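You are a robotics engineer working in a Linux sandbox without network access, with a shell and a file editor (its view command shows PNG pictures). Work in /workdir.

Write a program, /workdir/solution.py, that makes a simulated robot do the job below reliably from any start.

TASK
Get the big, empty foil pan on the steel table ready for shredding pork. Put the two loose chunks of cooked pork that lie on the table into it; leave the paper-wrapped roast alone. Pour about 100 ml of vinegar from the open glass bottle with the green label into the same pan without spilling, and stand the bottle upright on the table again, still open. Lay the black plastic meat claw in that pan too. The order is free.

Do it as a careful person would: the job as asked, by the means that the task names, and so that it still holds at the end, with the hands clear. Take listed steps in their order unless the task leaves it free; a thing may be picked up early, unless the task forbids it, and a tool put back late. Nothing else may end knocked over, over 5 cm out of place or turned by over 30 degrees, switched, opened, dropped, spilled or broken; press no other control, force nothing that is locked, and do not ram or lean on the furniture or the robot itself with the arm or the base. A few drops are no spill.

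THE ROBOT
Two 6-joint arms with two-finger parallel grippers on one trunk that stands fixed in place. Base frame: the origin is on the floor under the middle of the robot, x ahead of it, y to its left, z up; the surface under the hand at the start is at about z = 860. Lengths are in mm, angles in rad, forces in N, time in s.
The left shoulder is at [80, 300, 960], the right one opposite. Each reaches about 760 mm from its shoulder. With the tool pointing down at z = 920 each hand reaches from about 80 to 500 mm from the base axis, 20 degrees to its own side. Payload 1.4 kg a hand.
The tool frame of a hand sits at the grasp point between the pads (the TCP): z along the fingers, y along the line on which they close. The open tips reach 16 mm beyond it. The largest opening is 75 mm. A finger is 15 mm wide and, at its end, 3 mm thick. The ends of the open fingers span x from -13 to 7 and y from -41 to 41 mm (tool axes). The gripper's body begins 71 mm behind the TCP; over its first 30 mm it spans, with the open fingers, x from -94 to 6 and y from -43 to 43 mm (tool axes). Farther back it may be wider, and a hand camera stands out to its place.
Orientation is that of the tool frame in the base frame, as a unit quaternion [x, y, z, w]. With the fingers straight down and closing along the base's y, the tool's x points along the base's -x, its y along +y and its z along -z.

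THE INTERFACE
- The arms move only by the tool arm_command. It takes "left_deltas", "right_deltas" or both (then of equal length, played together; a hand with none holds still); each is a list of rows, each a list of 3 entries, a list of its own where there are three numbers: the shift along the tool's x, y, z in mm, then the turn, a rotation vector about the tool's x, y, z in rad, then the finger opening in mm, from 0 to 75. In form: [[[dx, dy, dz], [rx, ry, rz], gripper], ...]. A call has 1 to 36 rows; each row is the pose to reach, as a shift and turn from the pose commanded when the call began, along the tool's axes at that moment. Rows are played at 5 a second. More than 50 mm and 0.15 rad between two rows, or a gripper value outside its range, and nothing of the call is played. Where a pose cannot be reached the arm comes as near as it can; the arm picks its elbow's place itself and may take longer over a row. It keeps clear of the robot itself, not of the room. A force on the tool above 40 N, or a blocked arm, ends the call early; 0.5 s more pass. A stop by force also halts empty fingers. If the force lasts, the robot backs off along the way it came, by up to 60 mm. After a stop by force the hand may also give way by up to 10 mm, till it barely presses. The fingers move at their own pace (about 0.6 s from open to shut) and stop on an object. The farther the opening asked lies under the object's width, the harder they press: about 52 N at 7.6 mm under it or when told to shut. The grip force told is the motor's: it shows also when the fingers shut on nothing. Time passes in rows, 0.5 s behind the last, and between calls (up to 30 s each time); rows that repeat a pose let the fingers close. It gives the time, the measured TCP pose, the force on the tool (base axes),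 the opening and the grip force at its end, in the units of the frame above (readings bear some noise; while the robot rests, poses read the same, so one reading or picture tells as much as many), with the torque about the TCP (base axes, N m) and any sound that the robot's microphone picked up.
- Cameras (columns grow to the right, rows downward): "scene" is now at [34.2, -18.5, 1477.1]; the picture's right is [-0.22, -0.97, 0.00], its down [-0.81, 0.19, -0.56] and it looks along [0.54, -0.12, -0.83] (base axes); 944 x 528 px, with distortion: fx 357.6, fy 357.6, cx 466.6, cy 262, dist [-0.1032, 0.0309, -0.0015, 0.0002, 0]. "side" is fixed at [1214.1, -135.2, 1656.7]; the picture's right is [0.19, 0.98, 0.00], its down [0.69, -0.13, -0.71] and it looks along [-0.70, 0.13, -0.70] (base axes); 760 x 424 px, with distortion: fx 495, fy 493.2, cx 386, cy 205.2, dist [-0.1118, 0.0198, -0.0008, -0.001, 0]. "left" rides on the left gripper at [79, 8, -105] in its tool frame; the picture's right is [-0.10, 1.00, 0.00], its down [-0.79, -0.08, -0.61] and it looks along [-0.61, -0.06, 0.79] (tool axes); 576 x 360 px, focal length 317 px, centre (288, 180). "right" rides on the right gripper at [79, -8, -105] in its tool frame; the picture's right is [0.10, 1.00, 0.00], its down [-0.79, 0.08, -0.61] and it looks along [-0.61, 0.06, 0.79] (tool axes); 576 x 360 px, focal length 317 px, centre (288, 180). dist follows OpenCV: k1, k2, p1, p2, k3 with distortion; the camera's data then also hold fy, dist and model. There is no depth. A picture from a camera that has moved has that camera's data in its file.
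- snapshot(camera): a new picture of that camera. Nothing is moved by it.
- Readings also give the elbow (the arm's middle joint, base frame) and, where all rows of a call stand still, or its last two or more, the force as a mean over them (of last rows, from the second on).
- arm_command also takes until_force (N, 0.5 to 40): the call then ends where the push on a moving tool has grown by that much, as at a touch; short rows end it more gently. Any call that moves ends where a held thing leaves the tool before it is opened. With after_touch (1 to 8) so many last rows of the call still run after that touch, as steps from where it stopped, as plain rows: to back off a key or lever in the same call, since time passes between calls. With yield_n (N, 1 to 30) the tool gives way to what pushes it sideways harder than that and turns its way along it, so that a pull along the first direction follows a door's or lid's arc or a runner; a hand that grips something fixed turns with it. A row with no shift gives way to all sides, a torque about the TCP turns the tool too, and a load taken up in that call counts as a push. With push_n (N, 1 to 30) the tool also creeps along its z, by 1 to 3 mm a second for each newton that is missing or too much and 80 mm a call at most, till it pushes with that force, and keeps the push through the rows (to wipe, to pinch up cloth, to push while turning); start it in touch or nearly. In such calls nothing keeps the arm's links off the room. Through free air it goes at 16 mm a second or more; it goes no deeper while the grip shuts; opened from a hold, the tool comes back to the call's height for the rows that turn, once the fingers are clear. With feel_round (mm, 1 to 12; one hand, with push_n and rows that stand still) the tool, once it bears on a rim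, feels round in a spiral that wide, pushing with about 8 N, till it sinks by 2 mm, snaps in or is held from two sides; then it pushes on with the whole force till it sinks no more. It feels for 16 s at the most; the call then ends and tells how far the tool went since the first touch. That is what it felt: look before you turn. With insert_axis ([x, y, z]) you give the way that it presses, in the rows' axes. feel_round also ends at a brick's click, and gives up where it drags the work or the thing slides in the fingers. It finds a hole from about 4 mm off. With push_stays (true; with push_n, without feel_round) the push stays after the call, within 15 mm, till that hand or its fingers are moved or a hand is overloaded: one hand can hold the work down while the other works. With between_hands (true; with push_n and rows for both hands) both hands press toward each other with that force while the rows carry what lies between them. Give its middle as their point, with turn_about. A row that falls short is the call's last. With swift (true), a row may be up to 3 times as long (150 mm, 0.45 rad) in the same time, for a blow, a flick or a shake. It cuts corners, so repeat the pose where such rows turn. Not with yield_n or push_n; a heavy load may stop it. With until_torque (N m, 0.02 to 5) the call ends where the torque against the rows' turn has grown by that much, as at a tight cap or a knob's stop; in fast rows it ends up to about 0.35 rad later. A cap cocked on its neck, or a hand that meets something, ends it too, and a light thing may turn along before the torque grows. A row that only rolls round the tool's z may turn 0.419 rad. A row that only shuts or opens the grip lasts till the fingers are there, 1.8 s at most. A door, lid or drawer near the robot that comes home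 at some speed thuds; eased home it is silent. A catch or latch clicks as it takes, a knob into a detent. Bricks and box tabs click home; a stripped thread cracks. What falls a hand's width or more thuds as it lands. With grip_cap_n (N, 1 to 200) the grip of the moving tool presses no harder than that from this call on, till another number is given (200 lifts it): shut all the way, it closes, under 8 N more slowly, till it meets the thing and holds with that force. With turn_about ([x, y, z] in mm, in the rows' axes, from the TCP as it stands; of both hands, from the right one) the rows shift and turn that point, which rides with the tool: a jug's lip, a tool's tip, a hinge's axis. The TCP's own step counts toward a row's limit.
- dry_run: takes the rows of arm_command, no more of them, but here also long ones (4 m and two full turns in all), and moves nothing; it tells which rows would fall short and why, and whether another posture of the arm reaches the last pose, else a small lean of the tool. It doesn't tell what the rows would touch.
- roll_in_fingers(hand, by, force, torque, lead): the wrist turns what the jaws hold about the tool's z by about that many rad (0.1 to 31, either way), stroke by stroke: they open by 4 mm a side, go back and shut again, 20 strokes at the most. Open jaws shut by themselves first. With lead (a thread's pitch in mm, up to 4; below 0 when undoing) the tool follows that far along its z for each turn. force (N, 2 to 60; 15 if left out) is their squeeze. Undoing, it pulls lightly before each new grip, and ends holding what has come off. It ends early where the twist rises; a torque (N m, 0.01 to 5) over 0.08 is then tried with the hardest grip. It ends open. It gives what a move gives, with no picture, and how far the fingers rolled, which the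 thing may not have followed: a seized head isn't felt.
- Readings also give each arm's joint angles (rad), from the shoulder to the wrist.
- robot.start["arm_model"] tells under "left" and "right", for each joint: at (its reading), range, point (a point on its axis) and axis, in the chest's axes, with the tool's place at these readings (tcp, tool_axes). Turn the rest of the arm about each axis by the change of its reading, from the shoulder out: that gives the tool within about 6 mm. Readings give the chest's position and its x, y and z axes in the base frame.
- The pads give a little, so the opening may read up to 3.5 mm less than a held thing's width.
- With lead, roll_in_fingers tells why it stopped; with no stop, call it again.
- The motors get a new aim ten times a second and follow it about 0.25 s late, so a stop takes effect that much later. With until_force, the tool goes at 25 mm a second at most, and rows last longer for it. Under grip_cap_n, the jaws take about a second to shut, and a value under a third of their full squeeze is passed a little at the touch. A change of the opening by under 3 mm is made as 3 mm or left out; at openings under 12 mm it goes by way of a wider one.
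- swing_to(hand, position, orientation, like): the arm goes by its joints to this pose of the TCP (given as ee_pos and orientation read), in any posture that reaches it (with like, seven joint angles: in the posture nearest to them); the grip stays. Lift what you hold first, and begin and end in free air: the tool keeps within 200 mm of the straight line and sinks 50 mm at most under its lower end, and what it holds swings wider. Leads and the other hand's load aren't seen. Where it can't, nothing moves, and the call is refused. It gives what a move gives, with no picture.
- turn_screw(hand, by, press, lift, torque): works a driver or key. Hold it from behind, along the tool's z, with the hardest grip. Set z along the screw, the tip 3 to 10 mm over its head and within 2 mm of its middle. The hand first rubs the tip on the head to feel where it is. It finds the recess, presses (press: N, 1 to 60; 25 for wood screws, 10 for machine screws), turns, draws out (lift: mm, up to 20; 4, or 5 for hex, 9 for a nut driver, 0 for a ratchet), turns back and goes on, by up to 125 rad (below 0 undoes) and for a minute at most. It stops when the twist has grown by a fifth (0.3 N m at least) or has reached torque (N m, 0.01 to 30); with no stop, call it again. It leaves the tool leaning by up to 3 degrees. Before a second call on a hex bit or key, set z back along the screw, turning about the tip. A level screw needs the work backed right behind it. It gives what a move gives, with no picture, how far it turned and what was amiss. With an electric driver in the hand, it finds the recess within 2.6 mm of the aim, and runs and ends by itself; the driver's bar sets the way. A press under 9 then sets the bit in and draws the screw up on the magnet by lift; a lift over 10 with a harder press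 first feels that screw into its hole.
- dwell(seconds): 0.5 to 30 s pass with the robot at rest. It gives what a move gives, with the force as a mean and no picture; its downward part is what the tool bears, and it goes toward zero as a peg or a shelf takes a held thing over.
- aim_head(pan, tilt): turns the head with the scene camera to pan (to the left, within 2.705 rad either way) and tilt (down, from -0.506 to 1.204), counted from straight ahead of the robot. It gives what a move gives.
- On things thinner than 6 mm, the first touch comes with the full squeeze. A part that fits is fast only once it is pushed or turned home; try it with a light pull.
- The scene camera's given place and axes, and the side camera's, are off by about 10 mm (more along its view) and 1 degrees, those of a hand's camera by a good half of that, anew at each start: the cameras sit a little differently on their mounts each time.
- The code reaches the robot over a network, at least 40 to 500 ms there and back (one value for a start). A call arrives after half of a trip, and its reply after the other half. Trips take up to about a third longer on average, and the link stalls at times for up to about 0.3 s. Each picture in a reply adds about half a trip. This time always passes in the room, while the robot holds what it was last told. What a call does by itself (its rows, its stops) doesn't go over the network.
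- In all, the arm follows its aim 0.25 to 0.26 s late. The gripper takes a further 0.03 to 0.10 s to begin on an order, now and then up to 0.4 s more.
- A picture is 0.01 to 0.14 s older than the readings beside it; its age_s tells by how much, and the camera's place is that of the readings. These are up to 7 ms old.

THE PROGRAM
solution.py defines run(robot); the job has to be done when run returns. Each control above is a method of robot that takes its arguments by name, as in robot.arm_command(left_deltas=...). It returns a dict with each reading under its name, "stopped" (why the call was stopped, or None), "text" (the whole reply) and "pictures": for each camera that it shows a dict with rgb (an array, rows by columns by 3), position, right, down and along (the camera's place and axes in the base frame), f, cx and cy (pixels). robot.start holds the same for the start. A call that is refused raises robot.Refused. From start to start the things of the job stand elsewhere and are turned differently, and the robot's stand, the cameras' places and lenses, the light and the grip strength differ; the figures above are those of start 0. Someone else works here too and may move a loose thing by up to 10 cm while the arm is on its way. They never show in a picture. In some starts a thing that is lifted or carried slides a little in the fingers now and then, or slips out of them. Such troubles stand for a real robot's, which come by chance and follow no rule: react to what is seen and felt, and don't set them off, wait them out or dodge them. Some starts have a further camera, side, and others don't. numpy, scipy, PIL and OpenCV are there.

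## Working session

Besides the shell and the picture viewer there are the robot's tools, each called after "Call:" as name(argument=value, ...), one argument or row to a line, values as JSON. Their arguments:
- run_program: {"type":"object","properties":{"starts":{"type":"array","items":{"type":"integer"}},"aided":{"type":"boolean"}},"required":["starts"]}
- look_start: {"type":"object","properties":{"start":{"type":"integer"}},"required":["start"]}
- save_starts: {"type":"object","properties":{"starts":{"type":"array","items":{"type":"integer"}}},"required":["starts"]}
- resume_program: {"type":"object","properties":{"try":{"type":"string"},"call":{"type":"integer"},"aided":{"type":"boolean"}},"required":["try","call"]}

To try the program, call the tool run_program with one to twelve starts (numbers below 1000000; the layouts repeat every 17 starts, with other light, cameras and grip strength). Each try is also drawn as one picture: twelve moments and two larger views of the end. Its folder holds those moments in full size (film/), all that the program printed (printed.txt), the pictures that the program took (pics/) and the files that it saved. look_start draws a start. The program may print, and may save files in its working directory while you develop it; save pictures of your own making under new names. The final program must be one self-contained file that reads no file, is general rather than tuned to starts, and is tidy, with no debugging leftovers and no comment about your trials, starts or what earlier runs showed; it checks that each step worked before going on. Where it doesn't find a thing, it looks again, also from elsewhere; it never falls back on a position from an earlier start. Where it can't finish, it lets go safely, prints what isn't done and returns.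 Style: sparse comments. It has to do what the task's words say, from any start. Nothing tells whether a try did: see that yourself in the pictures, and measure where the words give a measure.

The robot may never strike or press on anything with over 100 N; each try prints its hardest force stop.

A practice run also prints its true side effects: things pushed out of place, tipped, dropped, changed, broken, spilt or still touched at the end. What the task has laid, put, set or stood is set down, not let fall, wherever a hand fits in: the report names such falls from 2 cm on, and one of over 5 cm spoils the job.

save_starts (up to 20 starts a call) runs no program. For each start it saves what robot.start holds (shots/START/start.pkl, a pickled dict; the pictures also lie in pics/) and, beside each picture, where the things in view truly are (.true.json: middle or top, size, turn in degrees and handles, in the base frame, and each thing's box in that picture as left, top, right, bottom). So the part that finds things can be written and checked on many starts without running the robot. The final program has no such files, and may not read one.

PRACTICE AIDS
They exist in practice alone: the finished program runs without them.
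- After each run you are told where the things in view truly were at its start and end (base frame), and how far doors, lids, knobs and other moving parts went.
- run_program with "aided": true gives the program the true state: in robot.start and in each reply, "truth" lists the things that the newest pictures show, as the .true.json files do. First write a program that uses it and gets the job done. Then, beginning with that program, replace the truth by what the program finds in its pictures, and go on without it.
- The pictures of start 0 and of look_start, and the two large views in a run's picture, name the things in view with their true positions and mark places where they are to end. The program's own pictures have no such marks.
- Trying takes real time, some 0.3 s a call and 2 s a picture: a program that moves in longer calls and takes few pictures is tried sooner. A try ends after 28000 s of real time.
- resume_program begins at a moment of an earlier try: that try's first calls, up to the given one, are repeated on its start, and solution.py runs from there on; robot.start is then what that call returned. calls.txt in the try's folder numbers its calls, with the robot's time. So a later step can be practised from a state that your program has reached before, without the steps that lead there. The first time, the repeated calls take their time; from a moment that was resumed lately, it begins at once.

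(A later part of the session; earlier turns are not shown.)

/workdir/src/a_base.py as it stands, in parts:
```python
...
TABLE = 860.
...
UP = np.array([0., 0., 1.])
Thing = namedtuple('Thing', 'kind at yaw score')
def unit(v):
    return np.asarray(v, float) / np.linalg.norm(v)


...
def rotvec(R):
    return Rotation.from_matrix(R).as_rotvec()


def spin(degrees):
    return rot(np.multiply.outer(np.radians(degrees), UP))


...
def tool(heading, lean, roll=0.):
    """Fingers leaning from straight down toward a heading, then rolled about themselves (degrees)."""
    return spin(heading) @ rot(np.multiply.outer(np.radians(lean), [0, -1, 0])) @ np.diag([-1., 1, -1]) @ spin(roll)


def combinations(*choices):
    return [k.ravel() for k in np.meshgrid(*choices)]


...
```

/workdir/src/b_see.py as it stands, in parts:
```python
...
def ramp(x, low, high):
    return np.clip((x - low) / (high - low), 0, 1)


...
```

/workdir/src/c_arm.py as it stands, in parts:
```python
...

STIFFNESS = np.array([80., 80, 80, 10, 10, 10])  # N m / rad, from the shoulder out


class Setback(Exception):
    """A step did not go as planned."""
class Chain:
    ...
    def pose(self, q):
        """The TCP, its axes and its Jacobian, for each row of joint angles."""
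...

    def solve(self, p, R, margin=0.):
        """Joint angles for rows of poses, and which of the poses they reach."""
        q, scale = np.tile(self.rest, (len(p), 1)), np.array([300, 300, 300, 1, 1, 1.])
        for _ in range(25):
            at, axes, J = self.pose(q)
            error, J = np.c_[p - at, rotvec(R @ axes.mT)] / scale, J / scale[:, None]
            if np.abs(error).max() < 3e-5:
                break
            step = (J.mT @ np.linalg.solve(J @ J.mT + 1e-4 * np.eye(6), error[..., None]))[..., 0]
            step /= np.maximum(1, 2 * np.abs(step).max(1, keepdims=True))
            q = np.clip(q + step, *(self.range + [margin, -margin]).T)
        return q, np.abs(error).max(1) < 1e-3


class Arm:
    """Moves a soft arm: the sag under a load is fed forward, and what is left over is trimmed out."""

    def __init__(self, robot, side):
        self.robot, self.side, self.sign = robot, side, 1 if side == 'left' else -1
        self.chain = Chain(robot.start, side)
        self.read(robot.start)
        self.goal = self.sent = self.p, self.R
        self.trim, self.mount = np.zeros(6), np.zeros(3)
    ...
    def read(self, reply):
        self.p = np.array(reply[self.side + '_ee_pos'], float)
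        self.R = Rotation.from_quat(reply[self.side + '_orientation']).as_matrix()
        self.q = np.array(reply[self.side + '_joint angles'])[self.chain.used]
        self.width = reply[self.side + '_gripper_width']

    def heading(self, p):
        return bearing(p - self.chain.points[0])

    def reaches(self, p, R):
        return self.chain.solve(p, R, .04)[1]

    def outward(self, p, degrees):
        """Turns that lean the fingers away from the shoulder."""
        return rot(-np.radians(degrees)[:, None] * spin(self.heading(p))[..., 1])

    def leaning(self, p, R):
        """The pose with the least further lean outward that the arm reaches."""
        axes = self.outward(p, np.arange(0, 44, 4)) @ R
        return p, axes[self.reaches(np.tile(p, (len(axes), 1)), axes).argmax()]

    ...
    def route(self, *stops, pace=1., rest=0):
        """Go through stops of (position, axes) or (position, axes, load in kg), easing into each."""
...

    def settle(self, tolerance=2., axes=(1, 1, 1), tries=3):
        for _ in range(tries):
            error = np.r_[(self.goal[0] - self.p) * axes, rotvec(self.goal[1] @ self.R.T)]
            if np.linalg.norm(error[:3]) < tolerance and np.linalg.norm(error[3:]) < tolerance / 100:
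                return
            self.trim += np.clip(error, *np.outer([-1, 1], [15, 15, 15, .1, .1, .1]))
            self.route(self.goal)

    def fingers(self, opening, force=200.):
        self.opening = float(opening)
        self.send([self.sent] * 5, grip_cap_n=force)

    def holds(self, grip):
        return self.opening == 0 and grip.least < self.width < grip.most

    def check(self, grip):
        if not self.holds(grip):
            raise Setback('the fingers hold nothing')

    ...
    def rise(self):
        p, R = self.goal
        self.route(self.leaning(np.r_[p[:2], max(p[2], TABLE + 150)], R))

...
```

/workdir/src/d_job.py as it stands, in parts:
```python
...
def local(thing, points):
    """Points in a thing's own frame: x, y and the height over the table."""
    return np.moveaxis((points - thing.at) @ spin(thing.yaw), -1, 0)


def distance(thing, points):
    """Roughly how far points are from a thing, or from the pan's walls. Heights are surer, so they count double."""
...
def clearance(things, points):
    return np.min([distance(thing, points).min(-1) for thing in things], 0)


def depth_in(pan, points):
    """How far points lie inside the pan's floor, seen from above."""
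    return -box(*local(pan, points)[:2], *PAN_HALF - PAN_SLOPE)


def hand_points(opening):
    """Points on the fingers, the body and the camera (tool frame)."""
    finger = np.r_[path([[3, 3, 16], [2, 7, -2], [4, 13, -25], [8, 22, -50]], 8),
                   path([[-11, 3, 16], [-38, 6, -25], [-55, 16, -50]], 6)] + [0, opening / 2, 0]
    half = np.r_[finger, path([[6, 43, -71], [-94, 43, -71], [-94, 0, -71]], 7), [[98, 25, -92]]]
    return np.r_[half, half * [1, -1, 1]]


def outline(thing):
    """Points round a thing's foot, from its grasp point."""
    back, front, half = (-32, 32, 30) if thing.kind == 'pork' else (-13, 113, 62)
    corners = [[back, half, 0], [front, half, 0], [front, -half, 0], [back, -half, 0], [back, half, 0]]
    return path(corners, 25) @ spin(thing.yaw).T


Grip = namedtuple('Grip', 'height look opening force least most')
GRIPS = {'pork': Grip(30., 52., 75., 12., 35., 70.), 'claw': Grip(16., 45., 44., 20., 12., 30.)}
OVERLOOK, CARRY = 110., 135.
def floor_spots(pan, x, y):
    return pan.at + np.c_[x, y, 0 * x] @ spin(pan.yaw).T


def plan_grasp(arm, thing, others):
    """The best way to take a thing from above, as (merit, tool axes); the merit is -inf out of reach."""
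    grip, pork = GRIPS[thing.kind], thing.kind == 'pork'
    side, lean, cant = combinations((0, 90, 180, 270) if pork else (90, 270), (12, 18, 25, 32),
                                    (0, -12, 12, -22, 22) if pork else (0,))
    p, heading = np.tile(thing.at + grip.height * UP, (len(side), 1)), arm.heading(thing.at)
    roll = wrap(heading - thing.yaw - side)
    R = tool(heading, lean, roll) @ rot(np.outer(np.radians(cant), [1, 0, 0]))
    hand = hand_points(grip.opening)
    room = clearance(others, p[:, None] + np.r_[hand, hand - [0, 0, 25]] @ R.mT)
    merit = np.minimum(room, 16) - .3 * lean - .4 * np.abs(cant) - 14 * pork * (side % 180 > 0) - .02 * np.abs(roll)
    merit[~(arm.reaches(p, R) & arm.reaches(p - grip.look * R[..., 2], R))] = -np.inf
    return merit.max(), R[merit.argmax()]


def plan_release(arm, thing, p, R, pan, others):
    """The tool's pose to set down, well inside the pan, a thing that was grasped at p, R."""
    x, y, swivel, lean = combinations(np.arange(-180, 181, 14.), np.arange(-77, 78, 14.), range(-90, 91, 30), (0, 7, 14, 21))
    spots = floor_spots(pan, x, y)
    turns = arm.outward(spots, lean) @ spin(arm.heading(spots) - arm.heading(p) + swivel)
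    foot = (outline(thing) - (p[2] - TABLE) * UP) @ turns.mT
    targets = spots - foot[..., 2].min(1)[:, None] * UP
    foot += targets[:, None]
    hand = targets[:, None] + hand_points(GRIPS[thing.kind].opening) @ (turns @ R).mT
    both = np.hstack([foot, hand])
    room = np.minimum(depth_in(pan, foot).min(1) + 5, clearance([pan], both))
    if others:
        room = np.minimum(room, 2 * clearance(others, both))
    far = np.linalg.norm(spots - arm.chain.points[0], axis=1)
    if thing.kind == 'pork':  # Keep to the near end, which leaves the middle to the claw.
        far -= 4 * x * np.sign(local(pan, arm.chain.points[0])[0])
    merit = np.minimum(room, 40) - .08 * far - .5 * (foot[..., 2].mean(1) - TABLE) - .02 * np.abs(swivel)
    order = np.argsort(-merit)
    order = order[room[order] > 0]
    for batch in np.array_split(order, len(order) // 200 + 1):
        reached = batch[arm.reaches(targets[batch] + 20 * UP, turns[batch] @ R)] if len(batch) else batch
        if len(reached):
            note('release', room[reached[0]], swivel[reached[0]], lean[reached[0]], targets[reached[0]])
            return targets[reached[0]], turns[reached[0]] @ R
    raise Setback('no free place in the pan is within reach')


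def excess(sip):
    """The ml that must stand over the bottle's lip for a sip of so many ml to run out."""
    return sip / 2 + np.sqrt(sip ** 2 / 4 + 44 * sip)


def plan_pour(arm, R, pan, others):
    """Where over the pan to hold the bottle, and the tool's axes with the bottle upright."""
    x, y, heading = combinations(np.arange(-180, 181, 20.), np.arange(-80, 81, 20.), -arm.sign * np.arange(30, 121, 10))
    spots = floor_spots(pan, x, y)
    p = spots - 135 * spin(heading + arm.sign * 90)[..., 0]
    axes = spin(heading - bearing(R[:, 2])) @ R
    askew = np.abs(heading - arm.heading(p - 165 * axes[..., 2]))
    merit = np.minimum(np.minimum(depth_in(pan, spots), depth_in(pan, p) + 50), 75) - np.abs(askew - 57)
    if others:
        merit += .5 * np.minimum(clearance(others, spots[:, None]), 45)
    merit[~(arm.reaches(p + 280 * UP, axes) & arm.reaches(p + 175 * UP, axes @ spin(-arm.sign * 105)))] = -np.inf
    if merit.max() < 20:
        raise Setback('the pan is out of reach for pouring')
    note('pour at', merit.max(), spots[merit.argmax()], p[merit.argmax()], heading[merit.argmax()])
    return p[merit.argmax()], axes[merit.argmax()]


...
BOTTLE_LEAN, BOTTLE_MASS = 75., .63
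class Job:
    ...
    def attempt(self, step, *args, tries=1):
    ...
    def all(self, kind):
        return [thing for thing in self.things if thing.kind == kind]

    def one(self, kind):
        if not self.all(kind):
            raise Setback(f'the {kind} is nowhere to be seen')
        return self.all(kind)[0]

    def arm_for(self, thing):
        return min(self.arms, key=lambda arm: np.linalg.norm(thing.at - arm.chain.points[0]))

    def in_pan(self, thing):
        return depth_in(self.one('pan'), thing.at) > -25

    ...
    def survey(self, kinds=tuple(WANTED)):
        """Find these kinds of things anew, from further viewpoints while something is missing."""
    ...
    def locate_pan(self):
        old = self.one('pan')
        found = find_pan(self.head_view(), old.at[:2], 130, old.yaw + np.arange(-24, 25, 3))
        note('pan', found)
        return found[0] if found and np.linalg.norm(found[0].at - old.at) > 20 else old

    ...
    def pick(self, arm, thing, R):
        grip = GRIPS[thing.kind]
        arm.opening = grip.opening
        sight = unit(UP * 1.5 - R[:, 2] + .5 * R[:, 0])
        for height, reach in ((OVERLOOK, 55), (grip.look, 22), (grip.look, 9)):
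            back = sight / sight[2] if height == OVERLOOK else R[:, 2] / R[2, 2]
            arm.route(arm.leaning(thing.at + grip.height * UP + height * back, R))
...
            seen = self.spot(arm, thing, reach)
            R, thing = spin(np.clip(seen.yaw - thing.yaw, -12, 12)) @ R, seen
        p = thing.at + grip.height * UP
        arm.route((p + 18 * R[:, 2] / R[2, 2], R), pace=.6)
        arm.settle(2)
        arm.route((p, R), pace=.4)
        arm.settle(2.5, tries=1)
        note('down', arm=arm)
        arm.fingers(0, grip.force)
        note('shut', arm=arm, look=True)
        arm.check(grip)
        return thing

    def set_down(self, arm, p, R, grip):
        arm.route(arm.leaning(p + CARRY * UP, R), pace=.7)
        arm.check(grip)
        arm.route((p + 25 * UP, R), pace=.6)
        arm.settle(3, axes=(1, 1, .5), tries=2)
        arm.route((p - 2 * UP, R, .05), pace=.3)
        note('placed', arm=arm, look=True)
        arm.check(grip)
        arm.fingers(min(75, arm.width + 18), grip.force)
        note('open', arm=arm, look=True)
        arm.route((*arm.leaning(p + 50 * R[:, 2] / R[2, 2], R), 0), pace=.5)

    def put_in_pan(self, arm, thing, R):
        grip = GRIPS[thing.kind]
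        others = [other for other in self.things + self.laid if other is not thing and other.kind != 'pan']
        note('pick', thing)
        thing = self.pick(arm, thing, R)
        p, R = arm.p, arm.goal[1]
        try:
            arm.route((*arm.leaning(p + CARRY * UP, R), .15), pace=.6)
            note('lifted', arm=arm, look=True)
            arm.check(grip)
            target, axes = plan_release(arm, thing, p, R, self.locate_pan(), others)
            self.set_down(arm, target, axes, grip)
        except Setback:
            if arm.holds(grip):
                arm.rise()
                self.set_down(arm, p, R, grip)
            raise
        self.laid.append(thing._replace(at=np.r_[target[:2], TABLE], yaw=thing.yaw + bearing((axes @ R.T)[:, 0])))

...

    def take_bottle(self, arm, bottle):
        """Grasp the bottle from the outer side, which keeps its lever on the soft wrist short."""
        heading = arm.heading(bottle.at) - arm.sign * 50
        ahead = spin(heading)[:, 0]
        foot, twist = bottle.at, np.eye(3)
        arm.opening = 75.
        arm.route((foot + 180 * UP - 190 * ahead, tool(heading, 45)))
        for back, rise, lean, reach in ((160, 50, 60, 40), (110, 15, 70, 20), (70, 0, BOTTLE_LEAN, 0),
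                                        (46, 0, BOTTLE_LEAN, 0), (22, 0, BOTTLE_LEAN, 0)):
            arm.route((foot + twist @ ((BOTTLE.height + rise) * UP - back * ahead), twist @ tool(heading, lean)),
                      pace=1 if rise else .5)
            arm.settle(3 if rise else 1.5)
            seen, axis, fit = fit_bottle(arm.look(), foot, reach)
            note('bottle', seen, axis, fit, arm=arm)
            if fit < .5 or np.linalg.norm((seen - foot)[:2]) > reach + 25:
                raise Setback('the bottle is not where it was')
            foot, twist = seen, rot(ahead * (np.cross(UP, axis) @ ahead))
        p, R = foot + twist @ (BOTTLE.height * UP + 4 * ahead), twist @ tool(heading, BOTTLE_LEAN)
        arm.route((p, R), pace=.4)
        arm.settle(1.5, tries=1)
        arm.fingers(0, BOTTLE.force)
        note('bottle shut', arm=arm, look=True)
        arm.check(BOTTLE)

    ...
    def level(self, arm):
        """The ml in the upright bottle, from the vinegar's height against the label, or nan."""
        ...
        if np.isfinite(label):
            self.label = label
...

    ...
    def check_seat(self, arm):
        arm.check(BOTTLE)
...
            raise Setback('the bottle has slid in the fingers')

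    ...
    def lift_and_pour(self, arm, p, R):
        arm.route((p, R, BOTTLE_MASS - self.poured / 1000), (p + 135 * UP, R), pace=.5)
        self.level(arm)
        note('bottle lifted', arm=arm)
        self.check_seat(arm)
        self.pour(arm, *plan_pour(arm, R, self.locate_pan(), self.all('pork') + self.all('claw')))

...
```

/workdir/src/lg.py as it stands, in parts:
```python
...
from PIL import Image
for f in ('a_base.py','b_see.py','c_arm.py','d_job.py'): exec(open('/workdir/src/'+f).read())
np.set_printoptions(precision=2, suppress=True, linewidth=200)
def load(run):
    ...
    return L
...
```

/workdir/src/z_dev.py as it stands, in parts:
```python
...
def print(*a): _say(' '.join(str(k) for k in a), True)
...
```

```bash
cd /workdir/src && python - <<'E'
s=open('c_arm.py').read()
old=s[s.index("    def solve(self"):s.index("class Arm:")]
new='''    def solve(self, p, R, margin=0.):
        """Joint angles for rows of poses, and which of the poses they reach. Out of reach, the place comes first."""
        q, scale = np.tile(self.rest, (len(p), 1)), np.array([100, 100, 100, 1, 1, 1.])
        low, high = (self.range + [margin, -margin]).T
        for _ in range(25):
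            at, axes, J = self.pose(q)
            error, J = np.c_[p - at, rotvec(R @ axes.mT)] / scale, J / scale[:, None]
            if np.abs(error).max() < 1e-4:
                break
            for _ in range(2):
                step = np.linalg.solve(J.mT @ J + 1e-3 * np.eye(6), J.mT @ error[..., None])[..., 0]
                J = J * ~((q <= low) & (step < 0) | (q >= high) & (step > 0))[:, None]
            q = np.clip(q + step / np.maximum(1, 2 * np.abs(step).max(1, keepdims=True)), low, high)
        return q, np.abs(error).max(1) < 2e-3


'''
s=s.replace(old,new)
old=s[s.index("    def settle(self"):s.index("    def fingers(self")]
new='''    def settle(self, tolerance=2., axes=(1, 1, 1), tries=3):
        for _ in range(tries):
            error = np.r_[(self.goal[0] - self.p) * axes, rotvec(self.goal[1] @ self.R.T)]
            if np.linalg.norm(error[:3]) < tolerance and np.linalg.norm(error[3:]) < tolerance / 100:
                return
            self.trim = np.clip(self.trim + error, -TRIM, TRIM)
            self.route(self.goal)

    def arrive(self, tolerance):
        self.settle(tolerance)
        if np.linalg.norm(self.goal[0] - self.p) > 10:
            raise Setback('the hand does not get where it should')

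'''
s=s.replace(old,new).replace("from the shoulder out\n","from the shoulder out\nTRIM = np.array([20., 20, 20, .1, .1, .1])\n")
open('c_arm.py','w').write(s)

s=open('d_job.py').read()
old=s[s.index("def plan_grasp"):s.index("def excess")]
new='''def plan_grasp(arm, thing, others):
    """The best way to take a thing from above; its merit is -inf out of reach."""
    grip, pork = GRIPS[thing.kind], thing.kind == 'pork'
    side, lean, cant = combinations((0, 90, 180, 270) if pork else (90, 270), (12, 18, 25, 32), (0, -12, 12, -22, 22))
    z = np.c_[np.tan(np.radians(lean)), np.tan(np.radians(cant)), -np.ones(len(side))] @ spin(arm.heading(thing.at)).T
    y = spin(thing.yaw + side)[..., 1]
    y[:, 2] = np.sum(y * z, 1)
    y, z = unit(y), unit(z)
    p, R = np.tile(thing.at + grip.height * UP, (len(side), 1)), np.stack([np.cross(y, z), y, z], -1)
    hand = hand_points(grip.opening)
    room = clearance(others, p[:, None] + np.r_[hand, hand - [0, 0, 25]] @ R.mT)
    q, reached = arm.chain.solve(p - grip.look * z, R, .04)
    roll = np.abs(q[:, -1])
    merit = np.minimum(room, 16) - .3 * lean - .4 * np.abs(cant) - 14 * pork * (side % 180 > 0)
    merit -= roll + 30 * ramp(roll, 1.7, 2.05)
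    merit[~(reached & arm.reaches(p, R))] = -np.inf
    return Grasp(merit.max(), arm, thing, p[0], R[merit.argmax()])


def plan_release(grasp, pan, others, reserved=()):
    """The tool's pose to set a thing down well inside the pan, and the thing as it will lie there."""
    _, arm, thing, p, R = grasp
    x, y, swivel, lean = combinations(np.arange(-180, 181, 12.), np.arange(-84, 85, 12.), range(-90, 91, 30), (0, 7, 14, 21))
    spots = floor_spots(pan, x, y)
    swivel = swivel + arm.heading(spots) - arm.heading(p)
    turns = arm.outward(spots, lean) @ spin(swivel)
    foot = (outline(thing) - (p[2] - TABLE) * UP) @ turns.mT
    targets = spots - foot[..., 2].min(1)[:, None] * UP
    foot += targets[:, None]
    both = np.hstack([foot, targets[:, None] + hand_points(GRIPS[thing.kind].opening) @ (turns @ R).mT])
    room = np.min([depth_in(pan, foot).min(1) + 5, clearance([pan], both), 10 + 1.5 * clearance(others, both),
                   5 + clearance(reserved, foot * [1, 1, 0])], 0)
    far = np.linalg.norm(spots - arm.chain.points[0], axis=1)
    merit = np.minimum(room, 34) - .08 * far - .5 * (foot[..., 2].mean(1) - TABLE) - .02 * np.abs(swivel)
    order = np.argsort(-merit)
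    order = order[room[order] > -10]
    for start in range(0, len(order), 200):
        batch = order[start:start + 200]
        for i in batch[arm.reaches(targets[batch] + 25 * UP, turns[batch] @ R)]:
            note('place', thing.kind, room[i], swivel[i], lean[i], targets[i])
            return targets[i], turns[i] @ R, thing._replace(at=spots[i], yaw=thing.yaw + swivel[i])
    raise Setback('no free place in the pan is within reach')


def plan_ahead(grasps, pan, others):
    """Where to lay the first of these things, keeping the places nearest to the arm for the later ones."""
    reserved = []
    with suppress(Setback):
        for grasp in grasps[:0:-1]:
            reserved.append(plan_release(grasp, pan, others, reserved)[2])
        return plan_release(grasps[0], pan, others, reserved)
    return plan_release(grasps[0], pan, others)


'''
s=s.replace(old,new)
s=s.replace("    return np.min([distance(thing, points).min(-1) for thing in things], 0)","    return np.min([distance(thing, points).min(-1) for thing in things] + [np.full(len(points), np.inf)], 0)")
s=s.replace("""    if others:
        merit += .5 * np.minimum(clearance(others, spots[:, None]), 45)""","    merit += .5 * np.minimum(clearance(others, spots[:, None]), 45)")
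s=s.replace("Grip = namedtuple('Grip', 'height look opening force least most')\n","Grasp = namedtuple('Grasp', 'merit arm thing p R')\nGrip = namedtuple('Grip', 'height look opening force least most')\n")
old=s[s.index("    def put_in_pan(self"):s.index("    def take_bottle(self")]
new='''    def put_in_pan(self, grasps):
        _, arm, thing, _, R = grasps[0]
        grip = GRIPS[thing.kind]
        others = [other for other in self.things if other is not thing and other.kind != 'pan']
        others += [laid for laid in self.laid if not any(np.linalg.norm(laid.at - other.at) < 65 for other in others)]
        plan_release(grasps[0], self.one('pan'), others)
        note('pick', thing)
        thing = self.pick(arm, thing, R)
        held = grasps[0]._replace(thing=thing, p=arm.p, R=arm.goal[1])
        try:
            arm.route((*arm.leaning(held.p + CARRY * UP, held.R), .15), pace=.6)
            note('lifted', arm=arm, look=True)
            arm.check(grip)
            p, R, laid = plan_ahead([held] + grasps[1:], self.locate_pan(), others)
            note('release', 0, 0, 0, p)
            self.set_down(arm, p, R, grip)
        except Setback:
            if arm.holds(grip):
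                arm.rise()
                self.set_down(arm, held.p, held.R, grip)
            raise
        self.laid.append(laid)

    def fill_pan(self):
        """The claw goes first where it is free to take, since it needs the most room."""
        for _ in range(10):
            grasps = [plan_grasp(self.arm_for(thing), thing, [other for other in self.things if other is not thing])
                      for thing in self.all('claw') + self.all('pork') if not self.in_pan(thing)]
            note('plans', [(round(grasp.merit, 1), grasp.thing.kind) for grasp in grasps])
            grasps = sorted((grasp for grasp in grasps if np.isfinite(grasp.merit)),
                            key=lambda grasp: -grasp.merit - 15 * (grasp.thing.kind == 'claw'))
            if not grasps:
                return
            self.attempt(self.put_in_pan, grasps)
            self.attempt(grasps[0].arm.let_go, GRIPS[grasps[0].thing.kind], tries=2)
            self.attempt(grasps[0].arm.withdraw, tries=3)
            self.survey()

'''
s=s.replace(old,new)
s=s.replace("""        arm.route((p + 18 * R[:, 2] / R[2, 2], R), pace=.6)
        arm.settle(2)""","""        arm.route((p + 18 * R[:, 2] / R[2, 2], R), pace=.6)
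        arm.arrive(2)""").replace("arm.settle(4 if height == OVERLOOK else 2)","arm.arrive(4 if height == OVERLOOK else 2)")
s=s.replace("arm.route((p - 2 * UP, R, .05), pace=.3)","arm.route((p + UP, R, .05), pace=.3)")
s=s.replace("BOTTLE.height * UP + 4 * ahead","BOTTLE.height * UP - 5 * ahead").replace("(46, 0, BOTTLE_LEAN, 0), (22, 0,","(48, 0, BOTTLE_LEAN, 0), (26, 0,")
s=s.replace("arm.settle(3 if rise else 1.5)","arm.arrive(3 if rise else 1.5)")
s=s.replace("""        arm.route((p, R, BOTTLE_MASS - self.poured / 1000), (p + 135 * UP, R), pace=.5)
        self.level(arm)
        note('bottle lifted', arm=arm)
        self.check_seat(arm)
""","""        for height in (35, 135):
            arm.route((arm.goal[0], R, BOTTLE_MASS - self.poured / 1000), (p + height * UP, R), pace=.5)
            self.level(arm)
            note('bottle lifted', arm=arm)
            self.check_seat(arm)
""")
s=s.replace("if self.depth < -24 or abs(self.label - self.seat) > 20:","if self.depth < -18 or abs(self.label - self.seat) > 15:")
open('d_job.py','w').write(s)
s=open('a_base.py').read()
s=s.replace("    return np.asarray(v, float) / np.linalg.norm(v)","    return np.asarray(v, float) / np.linalg.norm(v, axis=-1, keepdims=True)")
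open('a_base.py','w').write(s)
E
cat > t3.py <<'E'
exec(open('lg.py').read())
import time,sys
S=pickle.load(open('../shots/0/start.pkl','rb'))
N=[]
def note(*a,**k): N.append(a)
class Rb: start=S
J=Job(Rb); L,Ra=J.arms; rng=np.random.default_rng(int(sys.argv[1]))
for dy,noise,move in [(d,0,0) for d in (0,100,-100)]+[(d,1,0) for d in (0,100,100,100,-100)]+[(d,1,1) for d in (0,0,100,100,100,-100,-100)]:
  e=noise*rng.uniform(-25,25,2); t=time.time()
  T=lambda k,x,y,a,d=dy:Thing(k,np.array([x+e[0],y+d+e[1],860.]),a+noise*rng.uniform(-6,6),1)
  J.things=[T('pan',630,-10,0),T('pork',436,-260,0),T('pork',432,-380,0),T('claw',585,-273,8),T('bottle',550,280,0)]
  s=''
  while move:
    i=rng.integers(0,4); m=J.things[i]._replace(at=J.things[i].at+spin(rng.uniform(0,360))[:,0]*rng.uniform(60,100),yaw=J.things[i].yaw+rng.uniform(-25,25)*(i>0))
    th=J.things[:i]+[m]+J.things[i+1:]
    if all(clearance([o for o in th if o is not k],(k.at+outline(k)+[0,0,50 if k.kind=='pork' else 20])[None])[0]>5 and depth_in(th[0],k.at)<-50 for k in th[1:4]): s='%s%s '%(m.kind,(m.at-J.things[i].at)[:2].round()); J.things=th; break
  for _ in range(3):
    gs=[plan_grasp(Ra,th,[o for o in J.things if o is not th]) for th in J.all('claw')+J.all('pork') if not J.in_pan(th)]
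    gs=sorted((g for g in gs if np.isfinite(g.merit)),key=lambda g:-g.merit-15*(g.thing.kind=='claw'))
    if not gs: s+='UNREACHABLE'; break
    g=gs[0]
    try: p,R,laid=plan_ahead(gs,J.things[0],[o for o in J.things[1:] if o is not g.thing])
    except Setback: s+='NOPLACE'; break
    J.things=[laid if o is g.thing else o for o in J.things]
    s+='| %s m%.0f l%.0f r%.0f room%.0f sw%.0f+%d %s'%(g.thing.kind,g.merit,np.degrees(np.arccos(-g.R[2,2])),np.degrees(Ra.chain.solve(g.p[None],g.R[None])[0][0,-1]),*N[-1][2:5],np.array(local(J.things[0],p)[:2]).round().astype(int))
  try: plan_pour(L,tool(-50,75),J.things[0],J.things[1:4]); s+=' pour%.0f %s'%(N[-1][1],np.array(local(J.things[0],N[-1][2])[:2]).round().astype(int))
  except Setback: s+=' NOPOUR'
  print(dy,e.round().astype(int),s,'%.1fs'%(time.time()-t))
E
python t3.py 0
```

```text
0 [0 0] | claw m11 l12 r80 room16 sw-5+0 [-72 -24]| pork m12 l12 r6 room26 sw93+14 [-156   48]| pork m12 l12 r-11 room30 sw103+0 [-144  -36] pour90 [80 40] 1.5s
100 [0 0] | claw m11 l12 r91 room15 sw24+14 [-84 -12]| pork m12 l12 r3 room18 sw13+21 [-168   24]| pork m12 l12 r19 room26 sw-72+14 [-144  -48] pour97 [100   0] 2.0s
-100 [0 0] | claw m11 l12 r70 room29 sw-4+7 [-12 -12]| pork m12 l12 r-8 room34 sw5+14 [-84  48]| pork m12 l12 r-24 room37 sw75+0 [-132  -36] pour90 [-60 -20] 1.5s
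0 [-19   9] | claw m11 l12 r75 room16 sw-4+0 [-72 -24]| pork m12 l12 r6 room31 sw92+14 [-144   48]| pork m12 l12 r-9 room31 sw104+0 [-144  -36] pour92 [100  40] 1.4s
100 [9 8] | claw m11 l12 r89 room-1 sw23+0 [-144  -60]| pork m12 l12 r8 room-5 sw33+7 [-180  -84]| pork m12 l12 r20 room13 sw-4+21 [-168   48] pour97 [20  0] 2.7s
100 [-9 -1] | claw m11 l12 r90 room19 sw23+14 [-72 -12]| pork m12 l12 r4 room21 sw14+21 [-168   48]| pork m9 l18 r15 room28 sw-72+14 [-144  -36] pour97 [100 -20] 1.7s
100 [ 5 -8] | claw m11 l12 r88 room12 sw25+14 [-84 -12]| pork m12 l12 r5 room16 sw13+21 [-168   24]| pork m12 l12 r13 room20 sw-11+7 [-156  -60] pour95 [80  0] 2.0s
-100 [17 14] | claw m11 l12 r73 room31 sw-3+0 [-60 -12]| pork m12 l12 r-10 room31 sw97+14 [-144   48]| pork m12 l12 r-16 room35 sw104+0 [-132  -36] pour69 [-60 -20] 1.4s
0 [-2 15] pork[ 70. -27.] | claw m11 l12 r85 room-3 sw85+0 [-156  -84]| pork m12 l12 r8 room19 sw114+21 [-156   60]| pork m12 l12 r12 room40 sw19+21 [-48 -36] pour97 [ 40 -20] 1.7s
0 [ 6 21] pork[ 74. -25.] | pork m12 l12 r-8 room-5 sw10+0 [-180  -72]| pork m12 l12 r-13 room23 sw62+7 [-156    0]| claw m11 l12 r83 room35 sw-6+14 [-48 -12] pour79 [80 40] 1.9s
100 [0 1] pork[94.  9.] | claw m6 l17 r-86 room-1 sw-3+0 [-180  -48]| pork m12 l12 r20 room-8 sw76+21 [-180  -84]| pork m12 l12 r-22 room20 sw72+21 [-144   48] pour97 [-20  20] 2.9s
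100 [ 23 -18] claw[ 31. -92.] | claw m9 l18 r-80 room36 sw59+21 [-24 -36]| pork m12 l12 r-3 room19 sw13+21 [-168   48]| pork m7 l17 r9 room34 sw-71+7 [-132  -24] pour81 [-60  40] 1.7s
100 [ 2 -3] claw[90.  9.] | claw m0 l33 r85 room33 sw-5+0 [-60  12]| pork m12 l12 r-0 room22 sw103+21 [-156   48]| pork m7 l17 r20 room30 sw-73+0 [-132  -36] pour96 [100   0] 1.8s
-100 [ 21 -22] pork[-65. -27.] | claw m9 l18 r69 room41 sw-3+0 [-48   0]| pork m12 l12 r-18 room25 sw30+0 [-144   48]| pork m7 l17 r-8 room35 sw-63+0 [-132  -36] pour75 [-60  20] 1.5s
-100 [ 19 -14] pan[-18.  74.] | claw m9 l18 r69 room34 sw2+21 [24  0]| pork m12 l12 r-7 room34 sw-49+21 [-84  36]| pork m12 l12 r-25 room33 sw84+0 [-144  -36] pour94 [-40 -40] 1.5s
```

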